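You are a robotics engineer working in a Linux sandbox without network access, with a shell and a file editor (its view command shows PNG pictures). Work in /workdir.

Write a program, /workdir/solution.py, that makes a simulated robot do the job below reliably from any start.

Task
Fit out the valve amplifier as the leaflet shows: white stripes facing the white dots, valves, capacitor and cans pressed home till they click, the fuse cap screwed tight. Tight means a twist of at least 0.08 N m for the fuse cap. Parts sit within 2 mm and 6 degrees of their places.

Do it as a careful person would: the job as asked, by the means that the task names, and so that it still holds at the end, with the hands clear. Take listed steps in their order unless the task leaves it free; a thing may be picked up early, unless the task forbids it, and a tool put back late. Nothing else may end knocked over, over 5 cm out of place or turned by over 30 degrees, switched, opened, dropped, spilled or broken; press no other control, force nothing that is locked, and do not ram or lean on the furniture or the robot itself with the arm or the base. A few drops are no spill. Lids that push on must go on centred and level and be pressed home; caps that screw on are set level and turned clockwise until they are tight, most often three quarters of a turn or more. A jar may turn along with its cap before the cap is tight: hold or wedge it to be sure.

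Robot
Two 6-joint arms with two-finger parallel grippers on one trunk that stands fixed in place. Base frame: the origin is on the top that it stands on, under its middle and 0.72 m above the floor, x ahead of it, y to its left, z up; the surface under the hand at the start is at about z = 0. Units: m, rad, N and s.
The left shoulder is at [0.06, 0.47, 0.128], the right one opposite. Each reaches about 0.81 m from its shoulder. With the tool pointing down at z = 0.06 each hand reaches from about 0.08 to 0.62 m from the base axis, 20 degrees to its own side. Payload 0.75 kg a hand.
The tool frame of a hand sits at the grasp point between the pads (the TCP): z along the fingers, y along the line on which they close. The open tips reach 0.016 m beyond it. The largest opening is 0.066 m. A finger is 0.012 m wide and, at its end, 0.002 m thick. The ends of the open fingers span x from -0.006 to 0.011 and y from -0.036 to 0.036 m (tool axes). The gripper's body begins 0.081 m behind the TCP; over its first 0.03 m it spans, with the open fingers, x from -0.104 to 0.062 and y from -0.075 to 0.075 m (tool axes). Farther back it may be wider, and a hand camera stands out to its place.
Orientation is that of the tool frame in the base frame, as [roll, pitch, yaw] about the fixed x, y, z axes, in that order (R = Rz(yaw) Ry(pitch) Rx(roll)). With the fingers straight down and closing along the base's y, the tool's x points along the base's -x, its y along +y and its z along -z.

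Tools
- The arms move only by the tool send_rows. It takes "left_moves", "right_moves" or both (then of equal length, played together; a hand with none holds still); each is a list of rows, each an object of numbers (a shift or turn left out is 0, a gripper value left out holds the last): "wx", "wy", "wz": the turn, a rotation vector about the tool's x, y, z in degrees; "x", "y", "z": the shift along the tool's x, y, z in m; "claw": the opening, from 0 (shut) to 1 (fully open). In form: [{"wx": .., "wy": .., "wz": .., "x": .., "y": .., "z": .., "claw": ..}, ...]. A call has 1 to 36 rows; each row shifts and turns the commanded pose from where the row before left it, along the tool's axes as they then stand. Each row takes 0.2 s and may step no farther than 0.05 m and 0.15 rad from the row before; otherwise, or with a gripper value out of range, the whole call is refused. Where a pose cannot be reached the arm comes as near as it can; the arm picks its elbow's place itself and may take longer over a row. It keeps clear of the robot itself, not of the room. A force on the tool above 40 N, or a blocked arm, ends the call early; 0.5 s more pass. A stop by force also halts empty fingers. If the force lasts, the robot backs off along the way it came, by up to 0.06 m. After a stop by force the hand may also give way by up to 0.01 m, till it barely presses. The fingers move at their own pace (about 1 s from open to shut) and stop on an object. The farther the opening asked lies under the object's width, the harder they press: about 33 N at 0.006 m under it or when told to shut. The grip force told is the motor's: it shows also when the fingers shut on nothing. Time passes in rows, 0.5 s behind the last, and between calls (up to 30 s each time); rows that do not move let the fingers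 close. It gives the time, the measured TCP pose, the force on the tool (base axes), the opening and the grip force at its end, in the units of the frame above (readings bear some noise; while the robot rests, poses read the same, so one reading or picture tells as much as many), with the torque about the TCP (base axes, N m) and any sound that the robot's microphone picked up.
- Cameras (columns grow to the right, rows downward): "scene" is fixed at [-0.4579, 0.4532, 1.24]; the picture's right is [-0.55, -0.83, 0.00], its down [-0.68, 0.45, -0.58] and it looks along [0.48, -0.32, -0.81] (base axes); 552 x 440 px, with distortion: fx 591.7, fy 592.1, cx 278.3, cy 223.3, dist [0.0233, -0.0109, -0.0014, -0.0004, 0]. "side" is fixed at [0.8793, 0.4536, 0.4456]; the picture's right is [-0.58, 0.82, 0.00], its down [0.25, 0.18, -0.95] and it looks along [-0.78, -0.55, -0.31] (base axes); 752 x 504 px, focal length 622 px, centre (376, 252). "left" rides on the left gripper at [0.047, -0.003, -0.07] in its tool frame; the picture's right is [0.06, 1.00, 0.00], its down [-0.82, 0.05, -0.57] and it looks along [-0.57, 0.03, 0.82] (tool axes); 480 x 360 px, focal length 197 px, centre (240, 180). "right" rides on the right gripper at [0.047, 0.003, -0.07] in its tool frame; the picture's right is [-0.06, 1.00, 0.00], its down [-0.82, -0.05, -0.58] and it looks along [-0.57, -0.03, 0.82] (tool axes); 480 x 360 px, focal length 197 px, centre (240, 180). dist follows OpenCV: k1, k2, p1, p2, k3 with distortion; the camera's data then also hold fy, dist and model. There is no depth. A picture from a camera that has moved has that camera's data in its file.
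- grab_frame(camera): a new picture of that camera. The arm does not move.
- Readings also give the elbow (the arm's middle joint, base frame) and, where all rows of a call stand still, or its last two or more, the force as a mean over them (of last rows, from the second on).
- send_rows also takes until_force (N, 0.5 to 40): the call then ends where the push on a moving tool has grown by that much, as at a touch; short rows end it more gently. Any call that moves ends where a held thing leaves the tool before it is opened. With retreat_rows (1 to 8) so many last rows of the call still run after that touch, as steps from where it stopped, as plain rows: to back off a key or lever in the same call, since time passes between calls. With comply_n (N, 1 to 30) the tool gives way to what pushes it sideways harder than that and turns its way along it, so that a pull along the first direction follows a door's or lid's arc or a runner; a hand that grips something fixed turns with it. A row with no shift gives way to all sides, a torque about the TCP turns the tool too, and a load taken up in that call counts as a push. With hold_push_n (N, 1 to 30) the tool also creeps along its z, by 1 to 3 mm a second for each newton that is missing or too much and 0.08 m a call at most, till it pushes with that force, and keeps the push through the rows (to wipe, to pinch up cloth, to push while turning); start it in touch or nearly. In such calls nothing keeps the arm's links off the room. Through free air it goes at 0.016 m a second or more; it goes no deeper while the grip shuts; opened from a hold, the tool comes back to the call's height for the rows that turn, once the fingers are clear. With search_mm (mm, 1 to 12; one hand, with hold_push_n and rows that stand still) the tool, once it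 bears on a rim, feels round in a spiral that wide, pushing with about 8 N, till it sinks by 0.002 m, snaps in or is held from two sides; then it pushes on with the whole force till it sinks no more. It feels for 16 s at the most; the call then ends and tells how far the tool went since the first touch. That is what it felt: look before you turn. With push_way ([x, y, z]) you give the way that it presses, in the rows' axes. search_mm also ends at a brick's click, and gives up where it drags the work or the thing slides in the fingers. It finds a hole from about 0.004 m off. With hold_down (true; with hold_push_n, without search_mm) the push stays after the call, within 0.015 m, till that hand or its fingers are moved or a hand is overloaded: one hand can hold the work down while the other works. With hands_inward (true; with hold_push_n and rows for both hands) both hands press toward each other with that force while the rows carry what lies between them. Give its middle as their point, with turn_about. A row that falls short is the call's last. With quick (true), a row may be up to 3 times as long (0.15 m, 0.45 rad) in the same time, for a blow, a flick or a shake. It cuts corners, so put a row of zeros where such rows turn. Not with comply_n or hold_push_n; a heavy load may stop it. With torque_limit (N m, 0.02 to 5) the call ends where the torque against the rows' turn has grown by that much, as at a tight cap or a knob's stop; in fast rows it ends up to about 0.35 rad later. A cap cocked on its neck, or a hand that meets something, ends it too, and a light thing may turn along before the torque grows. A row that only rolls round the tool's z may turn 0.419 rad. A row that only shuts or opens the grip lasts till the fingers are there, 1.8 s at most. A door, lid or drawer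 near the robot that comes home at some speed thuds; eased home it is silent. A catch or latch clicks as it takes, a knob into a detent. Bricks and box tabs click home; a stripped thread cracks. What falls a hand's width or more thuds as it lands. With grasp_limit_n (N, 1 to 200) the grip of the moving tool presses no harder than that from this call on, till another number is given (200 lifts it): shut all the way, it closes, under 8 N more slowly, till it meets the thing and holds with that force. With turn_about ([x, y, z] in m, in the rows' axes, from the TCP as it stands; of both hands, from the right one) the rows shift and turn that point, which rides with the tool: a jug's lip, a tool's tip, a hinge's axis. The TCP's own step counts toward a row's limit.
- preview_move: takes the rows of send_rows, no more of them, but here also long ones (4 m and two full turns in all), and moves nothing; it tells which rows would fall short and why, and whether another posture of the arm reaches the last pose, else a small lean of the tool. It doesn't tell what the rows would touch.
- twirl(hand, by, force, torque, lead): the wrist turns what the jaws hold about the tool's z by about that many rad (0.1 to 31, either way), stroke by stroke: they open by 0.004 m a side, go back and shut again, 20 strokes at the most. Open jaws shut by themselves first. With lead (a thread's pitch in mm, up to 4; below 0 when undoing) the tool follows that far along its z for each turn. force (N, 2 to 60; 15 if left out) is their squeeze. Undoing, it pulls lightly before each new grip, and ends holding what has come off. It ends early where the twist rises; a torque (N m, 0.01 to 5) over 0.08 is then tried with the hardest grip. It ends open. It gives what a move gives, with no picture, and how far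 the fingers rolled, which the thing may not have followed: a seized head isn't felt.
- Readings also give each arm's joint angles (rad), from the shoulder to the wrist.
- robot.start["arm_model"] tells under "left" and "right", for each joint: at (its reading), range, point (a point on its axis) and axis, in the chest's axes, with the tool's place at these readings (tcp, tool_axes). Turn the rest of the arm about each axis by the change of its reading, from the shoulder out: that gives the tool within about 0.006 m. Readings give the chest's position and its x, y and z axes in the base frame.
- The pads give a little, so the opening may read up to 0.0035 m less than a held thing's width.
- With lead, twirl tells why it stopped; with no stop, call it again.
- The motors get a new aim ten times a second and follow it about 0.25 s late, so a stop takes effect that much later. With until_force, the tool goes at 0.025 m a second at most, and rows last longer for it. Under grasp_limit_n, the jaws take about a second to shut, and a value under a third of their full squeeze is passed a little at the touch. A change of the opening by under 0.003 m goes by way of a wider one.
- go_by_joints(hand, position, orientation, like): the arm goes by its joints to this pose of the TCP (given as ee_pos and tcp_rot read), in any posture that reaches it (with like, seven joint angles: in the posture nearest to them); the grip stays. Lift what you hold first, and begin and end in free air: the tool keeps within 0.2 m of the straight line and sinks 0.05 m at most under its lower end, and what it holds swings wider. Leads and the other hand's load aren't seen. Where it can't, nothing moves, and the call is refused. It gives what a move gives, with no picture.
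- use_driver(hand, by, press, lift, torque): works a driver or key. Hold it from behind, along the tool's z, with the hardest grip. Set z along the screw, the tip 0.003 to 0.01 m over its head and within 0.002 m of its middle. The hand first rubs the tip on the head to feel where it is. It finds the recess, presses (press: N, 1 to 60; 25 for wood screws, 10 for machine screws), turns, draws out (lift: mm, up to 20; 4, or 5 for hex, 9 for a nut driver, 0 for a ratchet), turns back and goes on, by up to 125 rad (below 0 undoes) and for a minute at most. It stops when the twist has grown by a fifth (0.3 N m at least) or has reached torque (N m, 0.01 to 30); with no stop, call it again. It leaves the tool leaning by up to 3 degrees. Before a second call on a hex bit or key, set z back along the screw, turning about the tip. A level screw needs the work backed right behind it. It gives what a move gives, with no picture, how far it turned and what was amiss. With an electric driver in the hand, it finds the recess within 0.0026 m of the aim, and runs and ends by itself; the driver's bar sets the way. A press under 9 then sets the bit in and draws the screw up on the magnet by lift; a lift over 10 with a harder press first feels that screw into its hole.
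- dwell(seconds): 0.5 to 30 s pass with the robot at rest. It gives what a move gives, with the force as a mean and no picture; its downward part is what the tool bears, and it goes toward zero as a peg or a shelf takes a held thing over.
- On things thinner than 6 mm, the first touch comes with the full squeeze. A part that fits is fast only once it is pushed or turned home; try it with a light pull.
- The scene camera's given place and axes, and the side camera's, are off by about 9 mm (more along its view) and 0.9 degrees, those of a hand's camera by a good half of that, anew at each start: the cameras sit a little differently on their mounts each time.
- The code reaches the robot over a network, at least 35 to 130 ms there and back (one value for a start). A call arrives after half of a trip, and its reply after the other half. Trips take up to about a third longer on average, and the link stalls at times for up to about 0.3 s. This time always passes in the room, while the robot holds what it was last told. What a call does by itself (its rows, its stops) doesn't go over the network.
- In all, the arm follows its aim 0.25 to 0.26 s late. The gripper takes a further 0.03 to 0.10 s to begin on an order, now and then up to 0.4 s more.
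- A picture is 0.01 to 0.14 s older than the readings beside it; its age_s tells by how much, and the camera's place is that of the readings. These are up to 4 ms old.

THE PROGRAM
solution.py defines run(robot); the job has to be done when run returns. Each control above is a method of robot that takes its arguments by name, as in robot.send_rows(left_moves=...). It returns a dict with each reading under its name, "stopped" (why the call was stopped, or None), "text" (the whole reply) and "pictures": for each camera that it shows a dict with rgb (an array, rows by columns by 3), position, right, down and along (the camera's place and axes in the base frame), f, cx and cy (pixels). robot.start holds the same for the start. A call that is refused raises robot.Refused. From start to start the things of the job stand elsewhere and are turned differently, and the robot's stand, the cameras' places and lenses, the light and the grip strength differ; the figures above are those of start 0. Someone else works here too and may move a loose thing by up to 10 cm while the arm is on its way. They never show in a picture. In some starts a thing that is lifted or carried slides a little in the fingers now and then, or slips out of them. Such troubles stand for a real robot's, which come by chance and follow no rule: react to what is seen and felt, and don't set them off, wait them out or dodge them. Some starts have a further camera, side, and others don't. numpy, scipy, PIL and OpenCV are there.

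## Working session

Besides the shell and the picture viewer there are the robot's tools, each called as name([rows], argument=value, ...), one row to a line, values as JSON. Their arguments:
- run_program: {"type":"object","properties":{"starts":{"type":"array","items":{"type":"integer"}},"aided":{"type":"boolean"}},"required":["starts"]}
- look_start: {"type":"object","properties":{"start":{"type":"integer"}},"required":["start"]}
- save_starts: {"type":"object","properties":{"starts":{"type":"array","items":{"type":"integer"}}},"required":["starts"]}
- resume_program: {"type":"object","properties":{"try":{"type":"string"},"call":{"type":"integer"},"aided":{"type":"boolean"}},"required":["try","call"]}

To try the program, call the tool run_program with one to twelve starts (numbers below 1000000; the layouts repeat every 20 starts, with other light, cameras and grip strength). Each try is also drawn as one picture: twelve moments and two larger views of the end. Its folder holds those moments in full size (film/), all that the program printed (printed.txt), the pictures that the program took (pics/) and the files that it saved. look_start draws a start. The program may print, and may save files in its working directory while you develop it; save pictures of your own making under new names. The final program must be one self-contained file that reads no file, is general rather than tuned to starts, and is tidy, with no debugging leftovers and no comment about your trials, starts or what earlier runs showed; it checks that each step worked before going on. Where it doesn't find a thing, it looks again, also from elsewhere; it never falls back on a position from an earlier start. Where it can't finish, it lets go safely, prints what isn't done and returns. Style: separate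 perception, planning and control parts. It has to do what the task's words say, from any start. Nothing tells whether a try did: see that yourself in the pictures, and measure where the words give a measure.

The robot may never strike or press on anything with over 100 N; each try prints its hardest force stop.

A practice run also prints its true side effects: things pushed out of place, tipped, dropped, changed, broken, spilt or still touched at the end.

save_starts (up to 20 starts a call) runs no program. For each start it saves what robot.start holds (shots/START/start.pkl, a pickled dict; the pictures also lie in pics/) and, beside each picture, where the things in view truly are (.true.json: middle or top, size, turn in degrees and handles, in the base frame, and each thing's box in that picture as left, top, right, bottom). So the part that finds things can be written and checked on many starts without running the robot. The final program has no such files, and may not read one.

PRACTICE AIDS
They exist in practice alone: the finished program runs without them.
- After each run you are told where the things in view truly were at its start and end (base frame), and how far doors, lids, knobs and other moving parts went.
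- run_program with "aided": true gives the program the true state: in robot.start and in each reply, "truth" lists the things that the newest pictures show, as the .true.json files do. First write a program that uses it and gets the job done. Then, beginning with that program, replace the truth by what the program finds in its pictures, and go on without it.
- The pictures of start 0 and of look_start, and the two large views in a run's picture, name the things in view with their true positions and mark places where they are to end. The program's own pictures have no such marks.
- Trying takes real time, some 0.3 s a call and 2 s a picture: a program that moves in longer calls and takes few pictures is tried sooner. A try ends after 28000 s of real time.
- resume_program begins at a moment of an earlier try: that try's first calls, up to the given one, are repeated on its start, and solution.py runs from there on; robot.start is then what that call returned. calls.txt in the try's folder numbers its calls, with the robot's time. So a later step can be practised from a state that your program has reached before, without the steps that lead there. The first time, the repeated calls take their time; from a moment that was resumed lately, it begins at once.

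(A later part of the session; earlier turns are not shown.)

run_program(starts=[2], aided=true)

```text
start 2: the program ran to its end; ended at 118 s after 73 calls; force stops 0; side effects: va rect is still touched; picture: runs/010_start2/film.png
truly, at the start (base frame, m): amplifier chassis middle [0.242, -0.094, 0.058], turned -96.0 degrees; ceramic fuse middle [0.183, 0.137, 0.025], turned -90.0 degrees; rectifier valve middle [0.32, 0.216, 0.059], turned -50.0 degrees; output valve middle [0.319, 0.136, 0.056], turned -145.0 degrees; output valve middle [0.252, 0.216, 0.056], turned -65.0 degrees; smoothing capacitor middle [0.251, 0.136, 0.038], turned -90.0 degrees; fuse cap middle [0.184, 0.217, 0.022], turned -90.0 degrees; preamp valve middle [0.196, -0.343, 0.037], turned -86.0 degrees; preamp valve middle [0.261, -0.338, 0.037], turned -86.0 degrees; preamp valve middle [0.327, -0.333, 0.037], turned -86.0 degrees; screening can middle [0.201, -0.411, 0.041], turned -86.0 degrees; screening can middle [0.266, -0.406, 0.041], turned -86.0 degrees; screening can middle [0.332, -0.401, 0.041], turned -86.0 degrees; amplifier leaflet middle [0.509, -0.442, 0.133], turned -85.0 degrees; small valve board middle [0.264, -0.372, 0.009], turned -86.0 degrees; tall diffuser block middle [0.316, 0.536, -0.123], turned -86.0 degrees
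truly, at the end (base frame, m): amplifier chassis middle [0.242, -0.094, 0.058], turned -96.0 degrees; ceramic fuse middle [0.183, 0.137, 0.025], turned -90.0 degrees; rectifier valve middle [0.21, -0.026, 0.138], turned -95.0 degrees; output valve middle [0.319, 0.137, 0.056], turned -145.0 degrees; output valve middle [0.25, 0.217, 0.056], turned -65.0 degrees; smoothing capacitor middle [0.251, 0.137, 0.038], turned -90.0 degrees; fuse cap middle [0.182, 0.217, 0.022], turned -90.0 degrees; preamp valve middle [0.196, -0.343, 0.037], turned -86.0 degrees; preamp valve middle [0.261, -0.338, 0.037], turned -86.0 degrees; preamp valve middle [0.327, -0.333, 0.037], turned -86.0 degrees; screening can middle [0.201, -0.411, 0.041], turned -86.0 degrees; screening can middle [0.266, -0.406, 0.041], turned -86.0 degrees; screening can middle [0.332, -0.401, 0.041], turned -86.0 degrees; small valve board middle [0.264, -0.372, 0.009], turned -86.0 degrees; large valve board middle [0.251, 0.177, 0.012], turned -90.0 degrees; amplifier leaflet middle [0.509, -0.442, 0.133], turned -85.0 degrees
 [-2.2  3.1  0.8]
calib 0.97 mm [ 1.7  4.7 -7.5] deg [ 0.3  0.1 -0.5]
  [8] t45 chassis 0.85/618 mm [ 5.4 -2.   4.1] deg [-0.1 -1.4 -0.9]
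  [8] t45 chassis 0.30/769 mm [ 3.2 -0.  -7.5] deg [-1.1 -2.6 -1. ]
  [8] t45 chassis 0.25/764 mm [-3.2  1.9  5.4] deg [ 0.3 -2.8 -0.7]
  [9] t52 large board 0.77/565 mm [-0.2  1.6  2.1] deg [ 0.1 -0.9 -0.9]
  [9] t52 large board 0.32/512 mm [-0.5  2.2 -3.4] deg [ 0.6 -4.6 -0.7]
  [9] t52 large board 0.25/658 mm [ 0.4 -1.6  0.4] deg [ 0.5 -1.2  2.6]
      stripe -170.4 (-0.00)
      stripe -181.2 (-0.00)
      stripe -182.5 (0.00)
== t52 left take_hold rectifier
  [10] t60 large board 0.77/331 mm [-1.9 -0.4 -0.5] deg [-0.3  0.3 -0. ]
      rectifier stands 0.58/63 mm [0.  0.8 0. ] deg [-0.  0.  0.]
      stripe 42.2 (0.30)
  [11] t65 large board 0.71/238 mm [-0.1 -0.5  0.5] deg [-0.1 -0.6  0.1]
      rectifier stands 0.68/71 mm [-0.2 -0.3 -0. ] deg [ 0.  0. -0.]
      stripe -2.8 (0.46)
== t71 left carry waiting rectifier
  [12] t75 chassis 0.76/503 mm [-2.1 -0.2 -1.2] deg [-0.3  0.7  0. ]
      rectifier held 0.85/78 mm [-0.8 -0.6 -0. ] deg [-1.9  0.8 -0. ]
== t75 left insert waiting rectifier
  [13] t78 chassis 0.74/487 mm [ 0.2 -0.1 -0.1] deg [-0.1  0.   0. ]
      rectifier held 0.81/78 mm [-0.1  0.1 -0.1] deg [0. 0. 0.]
      foot mm [-63.  -37.3  65.2] deg [ 0.3 -0.3  0. ]
  [14] t83 chassis 0.71/459 mm [-0.6  0.2  0. ] deg [-0.1  0.1  0.1]
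      rectifier held 0.80/78 mm [-0.  -0.1  0.5] deg [0. 0. 0.]
  [15] t88 chassis 0.74/498 mm [ 0.2  0.1 -0.3] deg [ 0.1 -0.1 -0. ]
      rectifier held 0.87/78 mm [ 0.   0.1 -0.5] deg [-0.1 -0.  -0. ]
      foot mm [-59.3 -36.2  63.8] deg [ 0.5 -0.8  0.1]
  [16] t95 chassis 0.70/467 mm [-0.2  0.  -0.1] deg [ 0.   0.1 -0. ]
      rectifier held 0.80/78 mm [-0.1 -0.1  0.5] deg [0.1 0.1 0. ]
  [17] t99 chassis 0.74/496 mm [ 0.5 -0.3  0.2] deg [-0.  -0.1 -0. ]
      rectifier held 0.88/78 mm [ 0.1  0.1 -0.5] deg [-0. -0. -0.]
      foot mm [-60.  -36.4  66.1] deg [ 0.4 -0.7 -0.2]
  [18] t108 chassis 0.73/470 mm [-0.1  0.1 -0. ] deg [-0.   0.1 -0. ]
      rectifier held 0.83/78 mm [-0.1 -0.1  0.4] deg [0.  0.1 0. ]
  [19] t112 chassis 0.75/485 mm [ 0.1 -0.2  0. ] deg [-0.1 -0.   0. ]
      rectifier held 0.85/78 mm [ 0.1  0.1 -0.4] deg [-0.1 -0.1 -0. ]
      foot mm [-65.4 -37.7  62.2] deg [-0.1  0.2 -0.1]
  [20] t116 chassis 0.70/450 mm [-0.4  0.1  0.1] deg [-0.  0.  0.]
      rectifier held 0.80/78 mm [-0.1  0.   0.4] deg [0.1 0.1 0. ]
TROUBLE the waiting rectifier doesn't go in
```

```bash
cd /workdir && ls -la . src runs && cat build.sh && wc -l src/*.py && cat src/10_geometry.py src/20_shapes.py src/25_models.py
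```

```text
.:
total 270252
drwxr-xr-x  8 agent agent      4096 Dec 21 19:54 .
drwxr-xr-x 22 root  root       4096 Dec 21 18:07 ..
-rw-r--r--  1 agent agent      1756 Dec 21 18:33 a1.py
-rw-r--r--  1 agent agent       584 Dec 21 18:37 a2.py
-rw-r--r--  1 agent agent     91425 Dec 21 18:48 a3.pkl
-rw-r--r--  1 agent agent      1036 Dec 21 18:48 a3.py
-rw-r--r--  1 agent agent      1810 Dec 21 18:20 b0.py
-rw-r--r--  1 agent agent      1619 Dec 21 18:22 b1.pkl
-rw-r--r--  1 agent agent      1901 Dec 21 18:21 b1.py
-rw-r--r--  1 agent agent 129412966 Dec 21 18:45 b2.pkl
-rw-r--r--  1 agent agent      4977 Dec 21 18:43 b2.py
-rw-r--r--  1 agent agent       681 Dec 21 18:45 b3.py
-rwxr-xr-x  1 agent agent       115 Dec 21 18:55 build.sh
-rw-r--r--  1 agent agent     48758 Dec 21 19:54 core.py
-rw-r--r--  1 agent agent       915 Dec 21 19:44 d1.py
-rw-r--r--  1 agent agent      1483 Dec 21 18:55 dbg.py
-rw-r--r--  1 agent agent     50241 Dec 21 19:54 dcore.py
-rw-r--r--  1 agent agent      5694 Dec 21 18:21 edg.py
-rw-r--r--  1 agent agent      1950 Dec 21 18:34 exp2.py
-rw-r--r--  1 agent agent      4594 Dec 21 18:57 exp3.py
-rw-r--r--  1 agent agent      5604 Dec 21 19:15 exp4.py
-rw-r--r--  1 agent agent       650 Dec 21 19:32 exp5.py
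-rw-r--r--  1 agent agent      1990 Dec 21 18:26 exp_tail.py
-rw-r--r--  1 agent agent      1532 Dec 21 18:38 f1.py
-rw-r--r--  1 agent agent  24916801 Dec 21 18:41 f2.pkl
-rw-r--r--  1 agent agent      1557 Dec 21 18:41 f2.py
-rw-r--r--  1 agent agent 121976327 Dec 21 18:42 f3.pkl
-rw-r--r--  1 agent agent      2304 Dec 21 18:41 f3.py
-rw-r--r--  1 agent agent       866 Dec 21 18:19 geo.py
-rw-r--r--  1 agent agent       954 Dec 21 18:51 h1.py
-rw-r--r--  1 agent agent      1022 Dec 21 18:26 kin.py
-rw-r--r--  1 agent agent      1128 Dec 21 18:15 mont.py
drwxr-xr-x  2 agent agent      4096 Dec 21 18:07 pics
-rw-r--r--  1 agent agent      1030 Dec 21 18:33 plot.py
-rw-r--r--  1 agent agent       870 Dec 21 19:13 r1.py
drwxr-xr-x 13 agent agent      4096 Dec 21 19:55 runs
-rw-r--r--  1 agent agent      3924 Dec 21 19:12 s1.py
drwxr-xr-x 22 agent agent      4096 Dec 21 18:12 shots
-rw-r--r--  1 agent agent     52931 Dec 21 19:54 solution.py
drwxr-xr-x  2 agent agent      4096 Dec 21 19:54 src
drwxr-xr-x  3 agent agent      4096 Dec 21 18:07 start0
-rw-r--r--  1 agent agent      1156 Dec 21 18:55 t1.py
-rw-r--r--  1 agent agent      1557 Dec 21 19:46 t2.py
-rw-r--r--  1 agent agent      2690 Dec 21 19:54 tail.py
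drwxr-xr-x  2 agent agent      4096 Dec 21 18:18 v
-rw-r--r--  1 agent agent       808 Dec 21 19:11 v1.py

runs:
total 52
drwxr-xr-x 13 agent agent 4096 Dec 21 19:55 .
drwxr-xr-x  8 agent agent 4096 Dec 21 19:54 ..
drwxr-xr-x  4 agent agent 4096 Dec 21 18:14 002_start0
drwxr-xr-x  4 agent agent 4096 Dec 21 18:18 003_start0
drwxr-xr-x  4 agent agent 4096 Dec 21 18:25 004_start1
drwxr-xr-x  4 agent agent 4096 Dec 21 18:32 005_start1
drwxr-xr-x  4 agent agent 4096 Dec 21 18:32 005_start12
drwxr-xr-x  4 agent agent 4096 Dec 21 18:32 005_start6
drwxr-xr-x  4 agent agent 4096 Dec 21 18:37 006_start1
drwxr-xr-x  4 agent agent 4096 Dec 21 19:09 007_start0
drwxr-xr-x  4 agent agent 4096 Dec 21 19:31 008_start0
drwxr-xr-x  4 agent agent 4096 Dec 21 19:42 009_start0
drwxr-xr-x  4 agent agent 4096 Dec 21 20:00 010_start2

src:
total 76
drwxr-xr-x 2 agent agent  4096 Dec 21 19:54 .
drwxr-xr-x 8 agent agent  4096 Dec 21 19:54 ..
-rw-r--r-- 1 agent agent  1666 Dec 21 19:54 10_geometry.py
-rw-r--r-- 1 agent agent  4740 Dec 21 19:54 20_shapes.py
-rw-r--r-- 1 agent agent  4383 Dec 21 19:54 25_models.py
-rw-r--r-- 1 agent agent  8904 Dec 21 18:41 30_picture.py
-rw-r--r-- 1 agent agent 11868 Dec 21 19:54 40_scene.py
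-rw-r--r-- 1 agent agent  4729 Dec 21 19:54 50_plan.py
-rw-r--r-- 1 agent agent  3521 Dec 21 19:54 60_arm.py
-rw-r--r-- 1 agent agent  8947 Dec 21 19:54 70_job.py
#!/bin/bash
cd /workdir; cat src/[0-8]*.py > core.py; cat core.py dbg.py > dcore.py; cat dcore.py $1 > solution.py
   75 src/10_geometry.py
   97 src/20_shapes.py
  106 src/25_models.py
  165 src/30_picture.py
  244 src/40_scene.py
  102 src/50_plan.py
   77 src/60_arm.py
  209 src/70_job.py
 1075 total
import re

import cv2
import numpy as np
from scipy.spatial.transform import Rotation

MM = 1e-3
DEG = np.pi / 180


# ---------------------------------------------------------------------------
# Geometry: poses are 4x4 matrices, twists are [shift, rotation vector].
# ---------------------------------------------------------------------------

def pose(rot=np.eye(3), pos=(0, 0, 0)):
    m = np.eye(4)
    m[:3, :3], m[:3, 3] = rot, pos
    return m


def shift(x=0.0, y=0.0, z=0.0):
    return pose(pos=(x, y, z))


def turn(x=0.0, y=0.0, z=0.0):
    return pose(cv2.Rodrigues(np.array([x, y, z], float))[0])


def flat(x, y, yaw):
    return shift(x, y) @ turn(z=yaw)


def inverse(m):
    return pose(m[:3, :3].T, -m[:3, :3].T @ m[:3, 3])


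def from_twist(v):
    return shift(*v[:3]) @ turn(*v[3:])


def to_twist(m):
    return np.r_[m[:3, 3], Rotation.from_matrix(m[:3, :3]).as_rotvec()]


def apply(m, points):
    return np.asarray(points, float) @ m[:3, :3].T + m[:3, 3]


def adjoint(m):
    """Maps a small twist given in the frame m to the frame that m is given in."""
    rot = m[:3, :3]
    return np.block([[rot, np.cross(m[:3, 3], rot.T).T], [np.zeros((3, 3)), rot]])


def from_axes(axes, pos):
    u, _, vt = np.linalg.svd(np.array(axes, float).T)
    return pose(u @ vt, pos)


def heading(m):
    return np.arctan2(m[1, 0], m[0, 0])


def wrap(angle):
    return (angle + np.pi) % (2 * np.pi) - np.pi


def norm(v, axis=-1):
    return np.linalg.norm(v, axis=axis)


def spread(shifts, turns):
    """Covariance of a twist from its standard deviations."""
    return np.diag(np.r_[np.broadcast_to(shifts, 3), np.broadcast_to(turns, 3)] ** 2)


# ---------------------------------------------------------------------------
# Shapes: the edges that a thing shows and the solids with which it hides others.
# ---------------------------------------------------------------------------

class Shape:
    """Edge and solid model of a rigid thing; all sizes are given in millimetres."""

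    def __init__(self):
        self.points, self.tangents = np.zeros((0, 3)), np.zeros((0, 3))
        self.walls, self.tubes, self.boxes = [], [], []

    def _add(self, points, tangents):
        self.points = np.vstack([self.points, points * MM])
        self.tangents = np.vstack([self.tangents, tangents])
        return self

    def line(self, a, b, step=5.0):
        a, b = np.array(a, float), np.array(b, float)
        n = int(np.ceil(norm(b - a) / step))
        t = (np.arange(n)[:, None] + 0.5) / n
        return self._add(a + t * (b - a), np.tile((b - a) / norm(b - a), (n, 1)))

    def circle(self, z, r, at=(0, 0)):
        n = int(10 + 1.5 * r)
        a = (np.arange(n) + 0.5) * 2 * np.pi / n
        c, s = np.cos(a), np.sin(a)
        return self._add(np.c_[at[0] + r * c, at[1] + r * s, np.full(n, z)], np.c_[-s, c, 0 * a])

    def rectangle(self, z, half_x, half_y):
        corners = [(-half_x, -half_y, z), (half_x, -half_y, z), (half_x, half_y, z), (-half_x, half_y, z)]
        for a, b in zip(corners, corners[1:] + corners[:1]):
            self.line(a, b)
        return self

    def wall(self, profile, at=(0, 0), step=2.5):
        """A turned surface, [(z, radius), ...]; its outline depends on where it is seen from."""
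        for (z0, r0), (z1, r1) in zip(profile, profile[1:]):
            n = int(np.ceil(np.hypot(z1 - z0, r1 - r0) / step))
            for t in (np.arange(n) + 0.5) / n:
                self.walls.append((at[0] * MM, at[1] * MM, (z0 + t * (z1 - z0)) * MM, (r0 + t * (r1 - r0)) * MM,
                                   (r1 - r0) / (z1 - z0)))
        return self

    def solid(self, z0, z1, outer, inner=0.0, at=(0, 0)):
        self.tubes.append(np.array([*at, z0, z1, outer, inner]) * MM)
        return self

    def box(self, low, high):
        self.boxes.append(np.array([low, high]) * MM)
        return self

    def tube(self, z0, z1, outer, inner=0.0, at=(0, 0)):
        for r in (outer, inner) if inner else (outer,):
            self.circle(z0, r, at).circle(z1, r, at)
        return self.wall([(z0, outer), (z1, outer)], at, 4.0).solid(z0, z1, outer, inner, at)

    def outline(self, eye):
        """Points and tangents of the edges that face a viewer at eye."""
        points, tangents = [self.points], [self.tangents]
        if self.walls:
            x, y, z, r, slope = np.array(self.walls).T
            reach = (r + slope * (eye[2] - z)) / np.hypot(eye[0] - x, eye[1] - y)
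            for side in (-1, 1):
                a = np.arctan2(eye[1] - y, eye[0] - x) + side * np.arccos(np.clip(reach, -1, 1))
                c, s, seen = np.cos(a), np.sin(a), abs(reach) < 0.98
                points.append(np.c_[x + r * c, y + r * s, z][seen])
                tangents.append(np.c_[slope * c, slope * s, np.ones(len(z))][seen])
        points, tangents = np.vstack(points), np.vstack(tangents)
        seen = ~self.hides(points, eye)
        return points[seen], tangents[seen]

    def hides(self, points, eye, margin=-0.05 * MM):
        """Which of the points lie behind this shape's solids, grown by margin."""
        ray = eye - points
        ray[abs(ray) < 1e-9] = 1e-9
        hidden = np.zeros(len(points), bool)
        for x, y, z0, z1, outer, inner in self.tubes:
            t = np.sort(np.clip((np.array([z0 - margin, z1 + margin])[:, None] - points[:, 2]) / ray[:, 2], 0, 1), 0)
            a, b = points[:, :2] - (x, y) + t[:, :, None] * ray[:, :2]
            along = np.clip(-(a * (b - a)).sum(1) / (((b - a) ** 2).sum(1) + 1e-14), 0, 1)
            hidden |= ((t[1] > t[0]) & (norm(a + along[:, None] * (b - a)) < outer + margin)
                       & (np.maximum(norm(a), norm(b)) > inner - margin))
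        for low, high in self.boxes:
            t = np.sort([(low - margin - points) / ray, (high + margin - points) / ray], 0)
            hidden |= np.minimum(t[1].min(1), 1) > np.maximum(t[0].max(1), 0)
        return hidden

    def top_near(self, points, reach):
        """Height of the tallest solid within reach of the points, as seen from above."""
        flat_points = points[:, :2]
        tops = [z1 for x, y, _, z1, outer, _ in self.tubes if norm(flat_points - (x, y)).min() < outer + reach]
        tops += [high[2] for low, high in self.boxes
                 if norm(flat_points - np.clip(flat_points, low[:2], high[:2])).min() < reach]
        return max(tops, default=0.0)


# ---------------------------------------------------------------------------
# The kit, in millimetres. A fixture's frame lies on the table under its middle, x to the right
# and y away from the robot. A part's frame lies at its foot; a stripe faces its -y.
# ---------------------------------------------------------------------------

DECK = 56.0    # height of the chassis' top
BOARD = 9.0    # height of a board's top
OCTAL_SOCKETS = [(-56, 40), (0, 40), (56, 40)]
NOVAL_SOCKETS = [(0, -38), (56, -38), (112, -38)]
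RING = (-64, -38)
FUSE_HOLDER = (-126, -38)


def chassis_shape():
    shape = Shape().rectangle(DECK, 158.5, 78.3).box((-158, -78, 0), (158, 78, DECK - 2))
    for at in OCTAL_SOCKETS:
        shape.tube(DECK, DECK + 12, 17.75, 11.3, at).circle(DECK, 4.1, (at[0], 16.2))
    for at in NOVAL_SOCKETS:
        shape.tube(DECK, DECK + 10.2, 12.5, 7.4, at)
    shape.tube(DECK, DECK + 12.3, 21.2, 19.1, RING)
    shape.tube(DECK, DECK + 10.7, 11.9, 0, FUSE_HOLDER).tube(DECK + 10.7, DECK + 19.9, 6.8, 4.6, FUSE_HOLDER)
    return shape.box((-157, 9, DECK), (-95, 70, 116)).box((95, 9, DECK), (157, 70, 110))


def large_board_shape():
    shape = Shape().rectangle(BOARD, 84.5, 104.5)
    for at in (-40, 68), (40, 68), (-40, 0):
        shape.tube(BOARD, 21.5, 15.5, 11.3, at)
    return shape.tube(BOARD, 23.4, 8.9, 4.8, (40, -68))


def small_board_shape():
    shape = Shape().rectangle(BOARD, 74.5, 104.5)
    for y in -66, 0, 66:
        shape.tube(BOARD, 16.5, 12, 7.4, (-34, y))
    return shape


def valve_base_shape():
    return Shape().tube(11.7, 30.5, 16.5).solid(0, 11.7, 10)


def rectifier_shape():
    shape = valve_base_shape().solid(30.5, 84, 10).circle(84.3, 13.2)
    return shape.wall([(84.3, 13.2), (90, 12.3), (94, 8.5)]).solid(84.3, 88, 12.5).solid(88, 93, 9)


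def output_shape():
    shape = valve_base_shape().solid(30.5, 78, 10).circle(78.3, 14.9)
    return shape.wall([(78.3, 15.3), (83, 13.8), (87, 11.5)]).solid(78.3, 82, 14).solid(82, 87, 11)


def capacitor_shape():
    shape = Shape().tube(2, 56.7, 17.4).solid(0, 2, 17)
    return shape.circle(58.5, 13.9).circle(45, 17.5).circle(48.7, 17.5)


def preamp_shape():
    shape = Shape().circle(51.3, 8.5).circle(44, 10.1).solid(44, 48.5, 9.9).solid(48.5, 51, 8.3)
    return shape.wall([(10, 10.6), (44, 10.3), (48, 10)], step=4).solid(0, 44, 7)


def can_shape():
    shape = Shape().circle(63.4, 13.4).circle(63.4, 5.8).circle(0.5, 15.6)
    return shape.wall([(1, 15.5), (50, 15)], step=4).solid(0.5, 50, 14.9).solid(50, 63.3, 13.3)


class Kind:
    """A sort of part. The fingertips come down to the height grip, where it is width wide."""

    def __init__(self, name, shape, radius, height, grip, width, striped=False):
        self.name, self.shape, self.striped = name, shape, striped
        self.radius, self.height, self.grip, self.width = radius * MM, height * MM, grip * MM, width * MM


RECTIFIER = Kind("rectifier", rectifier_shape(), 19.5, 98, 58, 38, striped=True)
OUTPUT = Kind("output valve", output_shape(), 16.5, 91, 58, 30, striped=True)
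CAPACITOR = Kind("capacitor", capacitor_shape(), 17.5, 58, 34, 35)
FUSE = Kind("fuse", Shape().tube(0, 32.3, 3), 3, 32, 23, 6)
CAP = Kind("fuse cap", Shape().tube(0, 26.3, 12.1), 12.5, 26, 13, 25)
PREAMP = Kind("preamp valve", preamp_shape(), 10.5, 53, 28, 21)
CAN = Kind("can", can_shape(), 15.5, 63, 40, 31)

# What each board is packed with: kind and the place of its foot.
LARGE_BOARD_KIT = [(RECTIFIER, (-40, 68, 10)), (OUTPUT, (40, 68, 10)), (OUTPUT, (-40, 0, 10)),
                   (CAPACITOR, (40, 0, 9)), (FUSE, (40, -68, 9)), (CAP, (-40, -68, 9))]
SMALL_BOARD_KIT = [(kind, (x, y, z)) for kind, x, z in ((PREAMP, -34, 10), (CAN, 34, 9)) for y in (-66, 0, 66)]

FINGERTIP = 16 * MM  # how far the tips reach beyond the TCP
OPENING = 66 * MM


def finger_corners(opening, side):
    """Near and far corner of a fingertip and the ends of the edges that rise from them, in mm (tool axes)."""
    corners = np.array([(8.98, 0.25, 16.04), (-0.84, -0.1, 15.18), (14.43, 13.54, -12), (-19.09, 4.96, -35)])
    return (corners + (0, opening / MM / 2, 0)) * (1, side, 1)


def fingers_shape(opening):
    shape = Shape()
    for side in 1, -1:
        near, far, near_end, far_end = finger_corners(opening, side)
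        shape.line(near, far, 0.7).line(near, near_end, 1.2).line(far, far_end, 1.8)
    return shape
```

```bash
cd /workdir && cat src/30_picture.py src/50_plan.py
```

```text
# ---------------------------------------------------------------------------
# Perception: fitting edge models to pictures.
# ---------------------------------------------------------------------------

class Picture:
    """A camera picture with its lens and its edges."""

    BINS = 8

    def __init__(self, data):
        self.rgb = np.asarray(data["rgb"])
        self.height, self.width = self.rgb.shape[:2]
        self.focal = np.array([data["f"], data.get("fy", data["f"])])
        self.centre = np.array([data["cx"], data["cy"]]) - 0.5
        self.dist = data.get("dist")
        self.given_pose = from_axes([data["right"], data["down"], data["along"]], data["position"])
        self.smooth = cv2.GaussianBlur(self.rgb.astype(np.float32), (0, 0), 0.7)
        self.blocked = np.zeros((self.height, self.width), bool)
        self.distances = self._edge_distances()

    def _edge_distances(self):
        """For each direction of edge, the distance from every pixel to the nearest such edge."""
        soft = cv2.GaussianBlur(self.smooth, (0, 0), 0.6)
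        gain = 250 / (soft.mean(2, keepdims=True) + 15)
        dx, dy = (cv2.Sobel(soft, cv2.CV_32F, i, 1 - i) * gain for i in (1, 0))
        best = (dx ** 2 + dy ** 2).argmax(2)[..., None]
        dx, dy = (np.take_along_axis(d, best, 2)[..., 0] for d in (dx, dy))
        edges = cv2.Canny(dx.astype(np.int16), dy.astype(np.int16), 50, 90, L2gradient=True) > 0
        direction = np.arctan2(dy, dx) * self.BINS / np.pi
        maps = []
        for k in range(self.BINS):
            near = abs((direction - k + self.BINS / 2) % self.BINS - self.BINS / 2) < 1
            maps.append(cv2.distanceTransform((~(edges & near)).astype(np.uint8), cv2.DIST_L2, 3))
        return np.array(maps)

    def project(self, points):
        p = points[..., :2] / np.maximum(points[..., 2:], 1e-3)
        if self.dist is not None:
            k1, k2, p1, p2, k3 = self.dist
            x, y, r2 = p[..., 0], p[..., 1], np.minimum((p ** 2).sum(-1), 1.5)
            g = 1 + r2 * (k1 + r2 * (k2 + r2 * k3))
            p = np.stack([x * g + 2 * p1 * x * y + p2 * (r2 + 2 * x * x),
                          y * g + 2 * p2 * x * y + p1 * (r2 + 2 * y * y)], -1)
        return p * self.focal + self.centre

    def index(self, pixels):
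        return (np.clip(np.rint(pixels[..., 1]), 0, self.height - 1).astype(int),
                np.clip(np.rint(pixels[..., 0]), 0, self.width - 1).astype(int))

    def shows(self, pixels):
        inside = ((pixels > 3) & (pixels < (self.width - 4, self.height - 4))).all(-1)
        return inside & ~self.blocked[self.index(pixels)]

    def colours(self, pixels):
        pixels = pixels.astype(np.float32)
        return cv2.remap(self.smooth, pixels[..., 0], pixels[..., 1], cv2.INTER_LINEAR,
                         borderMode=cv2.BORDER_REPLICATE)

    def normals(self, points, tangents):
        along = self.project(points + 1e-4 * tangents) - self.project(points)
        return along[..., ::-1] * (1, -1) / (norm(along)[..., None] + 1e-12)

    def closeness(self, pixels, normals, reach):
        """From 1 on an edge of the same direction down to 0 at reach pixels from one."""
        k = np.rint(np.arctan2(normals[..., 1], normals[..., 0]) * self.BINS / np.pi).astype(int) % self.BINS
        return np.maximum(1 - self.distances[(k, *self.index(pixels))] / reach, 0)

    def find_edges(self, pixels, normals, reach):
        """Offset along each normal to the likeliest edge, and that edge's weight (0: none)."""
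        steps = np.arange(-reach - 1, reach + 1.01, 0.5)
        line = pixels[:, None] + steps[:, None] * normals[:, None]
        side = (normals[:, ::-1] * (-1, 1))[:, None]
        profile = sum(self.colours(line + k * side) for k in (-1, 0, 1)) / 3
        slope = norm(profile[:, 2:] - profile[:, :-2])
        before, middle, after = slope[:, :-2], slope[:, 1:-1], slope[:, 2:]
        contrast = np.minimum(middle / (profile[:, 2:-2].mean(2) + 15), 0.25)
        steps = steps[2:-2]
        merit = ((middle >= before) & (middle > after)) * contrast * np.exp(-(steps / reach) ** 2)
        pick = np.arange(len(pixels)), merit.argmax(1)
        bend = np.minimum(before[pick] - 2 * middle[pick] + after[pick], -1e-6)
        offset = steps[pick[1]] + np.clip(0.25 * (before[pick] - after[pick]) / bend, -0.5, 0.5)
        return offset, (merit[pick] > 0) * (contrast[pick] > 0.05) * np.minimum(contrast[pick] / 0.2, 1)


class Fit:
    """Pose of a thing in a camera's frame, with what the picture alone says about its twist."""

    def __init__(self, where, information, support, count):
        self.pose, self.information, self.support, self.count = where, information, support, count


class Fitter:
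    """Fits a pose to views: pairs of a picture and a function that gives the edges to be seen at a pose.

    The pose is that of the thing in the camera's frame; twists are in the thing's own frame.
    """

    EDGE_NOISE = 1.0  # pixels; generous, as the errors of neighbouring points go together

    def __init__(self, views, guess, covariance):
        self.views, self.guess = views, guess
        values, vectors = np.linalg.eigh(covariance)
        self.basis = vectors * np.sqrt(np.maximum(values, 1e-14))

    def _pose(self, state):
        return self.guess @ from_twist(self.basis @ state)

    def _edges(self, state):
        """For each view: the picture, pixels, normals and the pixels' derivatives by the twist."""
        where = self._pose(state)
        for picture, edges in self.views:
            points, tangents = edges(where)
            seen = apply(where, points)
            keep = (seen[:, 2] > 10 * MM) & picture.shows(picture.project(seen))
            if keep.any():
                points, seen = points[keep], seen[keep]
                pixels = picture.project(seen)
                moves = [np.tile(e, (len(points), 1)) for e in np.eye(3)] + [np.cross(e, points) for e in np.eye(3)]
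                slopes = np.stack([picture.project(seen + 1e-5 * m @ where[:3, :3].T) - pixels for m in moves], -1)
                yield picture, pixels, picture.normals(seen, tangents[keep] @ where[:3, :3].T), slopes / 1e-5

    def _search(self, keep):
        """A few distinct starting states, from a random search that narrows down."""
        views = [(picture, pixels[::n], normals[::n], slopes[::n] @ self.basis)
                 for picture, pixels, normals, slopes in self._edges(np.zeros(6))
                 for n in [1 + len(pixels) // 250]]
        if not views:
            return []
        slopes = np.concatenate([v[3] for v in views])
        gains, axes = np.linalg.eigh(np.einsum("nij,nik->jk", slopes, slopes) / len(slopes))
        gains = np.sqrt(np.maximum(gains, 1e-9))  # pixels moved by one standard deviation
        rng = np.random.default_rng(0)
        states = np.vstack([np.zeros(6), rng.normal(0, 1.3, (2500, 6)) * np.minimum(gains / 3, 1)])
        for reach in (10, 6, 4, 2.5):
            merit = sum(picture.closeness(pixels + (states @ (moves @ axes).reshape(-1, 6).T).reshape(len(states), -1, 2),
                                          normals, reach).sum(1) for picture, pixels, normals, moves in views)
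            states = states[np.argsort(0.003 * (states ** 2).sum(1) - merit / len(slopes))]
            best = []
            while len(states) and len(best) < 12:
                best.append(states[0])
                states = states[norm((states - states[0]) * gains) > 0.5 * reach]
            jitter = rng.normal(0, 1, (len(best), 100, 6)) * np.minimum(0.2 * reach / gains, 0.7)
            states = np.vstack([best, (np.array(best)[:, None] + jitter).reshape(-1, 6)])
        return [axes @ s for s in best[:keep]]

    def _refine(self, state):
        for reach in (3, 3, 2, 2, 1.5, 1.5):
            information, pull, found, count = np.zeros((6, 6)), np.zeros(6), 0.0, 0
            for picture, pixels, normals, slopes in self._edges(state):
                offset, weight = picture.find_edges(pixels, normals, reach)
                found += ((weight > 0) * np.exp(-(offset / 0.9) ** 2)).sum()
                count += len(pixels)
                weight = weight / (1 + (offset / (0.33 * reach)) ** 2) / self.EDGE_NOISE ** 2
                rows = np.einsum("ni,nij->nj", normals, slopes)
                information += rows.T @ (rows * weight[:, None])
                pull += rows.T @ (weight * offset)
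            state = state + np.linalg.solve(self.basis.T @ information @ self.basis + np.eye(6),
                                            self.basis.T @ pull - state)
        return Fit(self._pose(state), information, found / max(count, 1), count), state

    def fit(self, starts=3):
        results = [self._refine(s) for s in [np.zeros(6)] + (self._search(starts) if starts else [])]
        return max(results, key=lambda r: r[0].support - 0.003 * r[1] @ r[1])[0]

# ---------------------------------------------------------------------------
# Planning: the leaflet's steps, grasps, routes and the choice of hand.
# ---------------------------------------------------------------------------

class Seat:
    """A place for a part on the chassis, given in millimetres.

    The part's foot ends foot above the deck. On its way there it has to pass the heights in gates, the
    lowest of which is the rim that it enters. push is the force that takes it home, in newtons.
    """

    def __init__(self, label, kind, at, foot, gates, push, clicks):
        self.label, self.kind, self.push, self.clicks = label, kind, push, clicks
        self.place = shift(at[0] * MM, at[1] * MM, (DECK + foot) * MM)
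        self.gates = [(gate - foot) * MM for gate in gates]


def leaflet():
    """The seats in the order in which the leaflet fills them."""
    row = list(zip(("left", "middle", "right"), NOVAL_SOCKETS))
    return [Seat("rectifier", RECTIFIER, OCTAL_SOCKETS[0], 1, [12], 12, True),
            Seat("middle output valve", OUTPUT, OCTAL_SOCKETS[1], 1, [12], 12, True),
            Seat("right output valve", OUTPUT, OCTAL_SOCKETS[2], 1, [12], 12, True),
            Seat("capacitor", CAPACITOR, RING, 0, [12.3], 16, True),
            Seat("fuse", FUSE, FUSE_HOLDER, 0, [20], 4, False),
            Seat("fuse cap", CAP, FUSE_HOLDER, 13, [32, 20], 4, False),
            *[Seat(side + " preamp valve", PREAMP, at, 3.3, [10.2], 12, True) for side, at in row],
            *[Seat(side + " can", CAN, at, 0, [56.5, 10.2], 12, True) for side, at in row]]


def waiting_places(kind):
    """Free spots on the deck where a valve can stand while it changes hands."""
    return [Seat("waiting " + kind.name, kind, at, 0, [gate], 2, False)
            for at, gate in ((RING, 12.3), ((-24, -12), 3), ((28, -12), 3))]


def pointing_down(x, y, z, pitch=0.0):
    return shift(x, y, z) @ turn(y=np.pi + pitch)


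def grasp(kind):
    """The tool's pose on a part: from above, with the camera on the stripe's side."""
    centring = 0 if kind is CAP else 2 * MM  # the pads' middle; the cap has to turn about the tool's axis
    return pose(np.array([[0, -1, 0], [-1, 0, 0], [0, 0, -1.0]]), (0, centring, kind.grip + FINGERTIP))


def clearing(kind):
    """How far the hand rises from its grasp till the fingertips are over the part."""
    return kind.height - kind.grip + 14 * MM


def survey_poses(x, y):
    """Poses from which to look for a fixture: over a spot, then from around it."""
    return [pointing_down(x + dx, y + dy, z, 20 * DEG)
            for dx, dy, z in ((0, 0, 0.23), (0, -0.07, 0.25), (0, 0.07, 0.25), (-0.05, 0, 0.21), (0.03, 0, 0.28))]


class Workspace:
    """How far an arm has to stretch with its tool pointing down."""

    def __init__(self, start, name):
        model = start["arm_model"][name]
        shoulder, elbow, wrist = (np.array(model["point"][k]) for k in (1, 3, 5))
        self.shoulder = shoulder + start["chest position"]
        self.length = norm(elbow - shoulder) + norm(wrist - elbow)
        self.hand = norm(np.array(model["tcp"]) - wrist)

    def stretch(self, tool):
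        return norm(tool[:3, 3] + (0, 0, self.hand) - self.shoulder) / self.length

    def outward(self, tool):
        way = (tool[:3, 3] - self.shoulder) * (1, 1, 0)
        return way / norm(way)


def clear_height(eye, start, end):
    """The lowest height of the TCP at which the hand and its load pass over all between two poses."""
    path = np.linspace(start[:3, 3], end[:3, 3], 40)
    bulges = [(55 * MM, FINGERTIP), (75 * MM, FINGERTIP - 45 * MM)]  # radius and depth under the TCP
    bulges += [(part.kind.radius + 14 * MM, part.place[2, 3]) for part in eye.parts]
    height = 0.0
    for fixture, track in eye.tracks.items():
        points = apply(inverse(track.pose), path)
        floor = np.max(path[:, 2] - points[:, 2])
        for radius, depth in bulges:
            tops = [fixture.shape.top_near(points, radius)]
            tops += [part.place[2, 3] + part.kind.height for part in fixture.parts
                     if norm(points[:, :2] - part.place[:2, 3]).min() < radius + part.kind.radius]
            height = max(height, floor + max(tops) + depth)
    return height + 18 * MM


def route(eye, stops):
    """Waypoints that join tool poses by rising, crossing at a clear height and coming down."""
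    lifted = lambda where, z: shift(z=z - where[2, 3]) @ where
    waypoints = []
    for start, end in zip(stops, stops[1:]):
        height = max(clear_height(eye, start, end), min(start[2, 3], end[2, 3]))
        waypoints += [lifted(start, max(height, start[2, 3])), lifted(end, max(height, end[2, 3]))]
    return waypoints + [stops[-1]]
```

```bash
cd /workdir && cat src/40_scene.py
```

```text
# ---------------------------------------------------------------------------
# Perception: what lies where, as each hand sees it.
# ---------------------------------------------------------------------------

class Fixture:
    """The chassis or a board, with the parts that stand on it."""

    def __init__(self, name, shape, kit=()):
        self.name, self.shape, self.parts = name, shape, []
        for kind, foot in kit:
            Part(kind, self, shift(*np.array(foot) * MM))

    def shown(self):
        return [(self.shape, np.eye(4))] + [(part.kind.shape, part.place) for part in self.parts]


class Part:
    """A loose part; place is its pose on its host, which is a fixture or a hand's eye."""

    def __init__(self, kind, host, place):
        self.kind, self.host = kind, None
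        self.stripe_contrast = 0.0  # how plainly its stripe was seen when the place was turned to it
        self.put(host, place)

    def put(self, host, place):
        if self.host is not None:
            self.host.parts.remove(self)
        host.parts.append(self)
        self.host, self.place = host, place


def visible_edges(shown, others, eye):
    """Edges of the shown (shape, pose) pairs that none of these or of the others hides from the eye."""
    points, tangents, owners = [], [], []
    for k, (shape, where) in enumerate(shown):
        p, t = shape.outline(apply(inverse(where), eye))
        points.append(apply(where, p))
        tangents.append(t @ where[:3, :3].T)
        owners.append(np.full(len(p), k))
    points, tangents, owners = np.vstack(points), np.vstack(tangents), np.concatenate(owners)
    seen = np.ones(len(points), bool)
    for k, (shape, where) in enumerate(shown + others):
        back = inverse(where)
        seen &= (owners == k) | ~shape.hides(apply(back, points), apply(back, eye), 0.3 * MM)
    return points[seen], tangents[seen]


def fit_shapes(view, shown, others, guess, covariance, starts=3):
    """Fits the frame that carries the shown shapes. guess and others are given in the readings' frame."""
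    to_camera = inverse(view.camera)
    others = [(shape, to_camera @ where) for shape, where in others]

    def edges(where):
        back = inverse(where)
        return visible_edges(shown, [(shape, back @ other) for shape, other in others], back[:3, 3])

    fit = Fitter([(view.picture, edges)], to_camera @ guess, covariance).fit(starts)
    fit.pose = view.camera @ fit.pose
    fit.covariance = np.linalg.solve(np.eye(6) + covariance @ fit.information, covariance)
    return fit


def search_plane(view, shown, plane, extent, step, turns=(0.0,), keep=4):
    """The likeliest distinct poses of the shown shapes, slid by up to extent along a plane and turned."""
    picture, to_camera = view.picture, inverse(view.camera) @ plane
    eye = inverse(to_camera)[:3, 3]
    grid = lambda ticks: np.array([(x, y, 0.0) for x in ticks for y in ticks])
    offsets, tiles = grid((np.arange(16) - 7.5) * step), int(np.ceil(extent / (16 * step) - 0.5))
    blur = 2 + step * picture.focal[0] / norm(eye)
    found = []
    for centre in grid(np.arange(-tiles, tiles + 1) * 16 * step):
        points, tangents = visible_edges(shown, [], eye - centre)
        n = 1 + len(points) // 130
        for angle in turns:
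            where = to_camera @ flat(*centre[:2], angle)
            seen = apply(where, points[::n])
            normals = picture.normals(seen, tangents[::n] @ where[:3, :3].T)
            seen = seen + (offsets @ to_camera[:3, :3].T)[:, None]
            pixels = picture.project(seen)
            merit = ((picture.closeness(pixels, normals, blur) - 0.25) * picture.shows(pixels)).mean(1)
            found.append((merit.max(), *(centre + offsets[merit.argmax()])[:2], angle))
    best = []
    for _, x, y, angle in sorted(found, reverse=True):
        if len(best) < keep and all(np.hypot(x - a, y - b) > 5 * step for a, b, _ in best):
            best.append((x, y, angle))
    return [plane @ flat(*place) for place in best]


def find_stripe(view, where, others):
    """By how much a valve's stripe is turned from its frame's -y, and the stripe's contrast."""
    angles = np.arange(-180, 180) * DEG
    outward = np.c_[np.sin(angles), -np.cos(angles), 0 * angles]
    points = apply(where, outward * 16.6 * MM + np.outer(np.linspace(15, 26, 5), (0, 0, MM))[:, None])
    pixels = view.picture.project(apply(inverse(view.camera), points))
    eye = view.camera[:3, 3]
    towards = apply(inverse(where), eye) * (1, 1, 0)
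    seen = (outward @ towards > 18 * MM + 0.1 * norm(towards)) & view.picture.shows(pixels).all(0)
    for shape, other in others:
        seen &= ~shape.hides(apply(inverse(other), points[2]), apply(inverse(other), eye))
    white = np.median(view.picture.colours(pixels).min(2), 0)
    around = lambda values, low, high: np.mean([np.roll(values, -k) for k in range(low, high + 1)], 0)
    middle, left, right = around(white, -5, 5), around(white, -19, -12), around(white, 12, 19)
    contrast = np.minimum(middle - left, middle - right) / (middle + 15) * (around(seen, -17, 17) == 1)
    k = contrast.argmax()
    band = np.roll(white, 15 - k)[:31]
    floor = np.r_[np.full(15, left[k]), np.full(16, right[k])]
    weight = np.clip(((band - floor) / np.maximum(middle[k] - floor, 1) - 0.25) * 2, 0, 1) + 1e-9
    return angles[k] + weight @ np.arange(-15, 16) * DEG / weight.sum(), contrast[k]


class View:
    """A picture of a hand camera and the tool pose read with it."""

    def __init__(self, picture, tool, mount):
        self.picture, self.tool, self.camera = picture, tool, tool @ mount


class Track:
    """A fixture's pose in the frame of one arm's readings.

    The readings are off by an error that changes slowly with the posture. The track takes that
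    error in, and grows less sure of it as the arm moves.
    """

    def __init__(self, where, covariance, tool):
        self.pose, self.covariance, self.tool = where, covariance, tool

    def covariance_at(self, tool):
        step = to_twist(inverse(self.tool) @ tool)
        way, angle = norm(step[:3]), norm(step[3:])
        drift = spread(0.5 * MM + 0.02 * way + 0.003 * angle, 0.2 * DEG + 0.06 * way + 0.01 * angle)
        lever = adjoint(inverse(self.pose) @ tool)
        return self.covariance + lever @ drift @ lever.T


class Eye:
    """A hand camera: how it is mounted, where it sees the fixtures, and what the hand holds."""

    def __init__(self, robot, arm):
        self.robot, self.arm = robot, arm
        self.tracks, self.parts = {}, []
        self.given_mount = inverse(arm.tool) @ Picture(robot.start["pictures"][arm.name]).given_pose
        self.mount = self.given_mount

    def grab(self):
        return self.robot.grab_frame(camera=self.arm.name)["pictures"][self.arm.name]

    def calibrate(self, shots):
        """Finds the camera's true place from the fingers' outlines in (picture data, opening) pairs."""
        lever = adjoint(self.given_mount)
        covariance = lever @ spread(4.5 * MM, 0.4 * DEG) @ lever.T
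        views = []
        for data, opening in shots:
            floor = int(0.4 * np.median(data["rgb"][20:120]))  # blanks the edges within the dark fingers
            shape = fingers_shape(opening)
            views.append((Picture(dict(data, rgb=np.maximum(data["rgb"], floor))),
                          lambda where, shape=shape: (shape.points, shape.tangents)))
        fit = Fitter(views, inverse(self.given_mount), covariance).fit(6)
        self.mount = inverse(fit.pose)
        return fit.support

    def view(self, data, tool, opening):
        picture = Picture(data)
        mask = np.zeros(picture.blocked.shape, np.uint8)
        for side in 1, -1:
            near, far, near_end, far_end = picture.project(apply(inverse(self.mount), finger_corners(opening, side) * MM))
            outline = [near, far, far + 8 * (far_end - far), near + 12 * (near_end - near)]
            cv2.fillPoly(mask, [np.array(outline, np.int32)], 1)
        picture.blocked = cv2.dilate(mask, np.ones((7, 7))) > 0
        return View(picture, tool, self.mount)

    def look(self):
        return self.view(self.grab(), self.arm.tool, self.arm.opening)

    def where(self, part, tool=None):
        """A part's pose in the frame of this arm's readings."""
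        if part.host is self:
            return (self.arm.tool if tool is None else tool) @ part.place
        return self.tracks[part.host].pose @ part.place

    def solids(self, view, without):
        """Shapes and poses of all known things but those named."""
        things = [(f.shape, t.pose) for f, t in self.tracks.items() if f not in without]
        return things + [(p.kind.shape, self.where(p, view.tool))
                         for host in [self, *self.tracks] for p in host.parts if p not in without]

    def _fit_fixture(self, fixture, view, guess, covariance):
        return fit_shapes(view, fixture.shown(), self.solids(view, [fixture, *fixture.parts]), guess, covariance)

    def _fit_part(self, part, view, guess, covariance):
        return fit_shapes(view, [(part.kind.shape, np.eye(4))], self.solids(view, [part]), guess, covariance)

    def find(self, fixture, view):
        """Searches the table under the hand for a fixture that roughly faces the robot."""
        plane = flat(*view.tool[:2, 3], -90 * DEG)
        guesses = search_plane(view, fixture.shown(), plane, 0.15, 4 * MM, np.arange(-36, 37, 3) * DEG, keep=3)
        covariance = spread([7 * MM, 7 * MM, 10 * MM], [3 * DEG, 3 * DEG, 2 * DEG])
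        fit = max((self._fit_fixture(fixture, view, guess, covariance) for guess in guesses),
                  key=lambda fit: (fit.support - 0.3) * fit.count)
        return self._accept(fixture, view, fit, 0.52, 350)

    def follow(self, fixture, view):
        """Brings a fixture's track up to date; False if it isn't where it was."""
        track = self.tracks[fixture]
        return self._accept(fixture, view, self._fit_fixture(fixture, view, track.pose, track.covariance_at(view.tool)),
                            0.42, 100)

    def _accept(self, fixture, view, fit, support, count):
        if fit.support < support or fit.count < count:
            return False
        self.tracks[fixture] = Track(fit.pose, fit.covariance, view.tool)
        return True

    def _settle(self, part, view, fit, support):
        if fit.support < support:
            return False
        part.place = part.place @ inverse(self.where(part, view.tool)) @ fit.pose
        return True

    def check_standing(self, part, view):
        """Refines the place of a part that stands on a fixture; False if it isn't there."""
        covariance = spread([1.5 * MM, 1.5 * MM, 0], 0)
        return self._settle(part, view, self._fit_part(part, view, self.where(part), covariance), 0.42)

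    def check_held(self, part, view):
        """Measures how a part sits between the pads, in whose plane it can slide and swing."""
        where = self.where(part, view.tool)
        lever = adjoint(inverse(where) @ view.tool @ shift(z=FINGERTIP - 5 * MM))
        fits = []
        for play in 1, 4:
            covariance = spread([play * 1.2 * MM, 0.5 * MM, play * 1.5 * MM], [0.7 * DEG, play * 2 * DEG, 0])
            fits.append(self._fit_part(part, view, where, lever @ covariance @ lever.T))
            if fits[0].support > 0.65:
                break
        return self._settle(part, view, max(fits, key=lambda fit: fit.support), 0.4)

    def check_stripe(self, part, view):
        """Turns a valve's frame to its stripe if this view shows it about as plainly as any before."""
        angle, contrast = find_stripe(view, self.where(part, view.tool), self.solids(view, [part]))
        if contrast > max(0.15, 0.6 * part.stripe_contrast):
            part.place = part.place @ turn(z=angle)
            part.stripe_contrast = contrast
```

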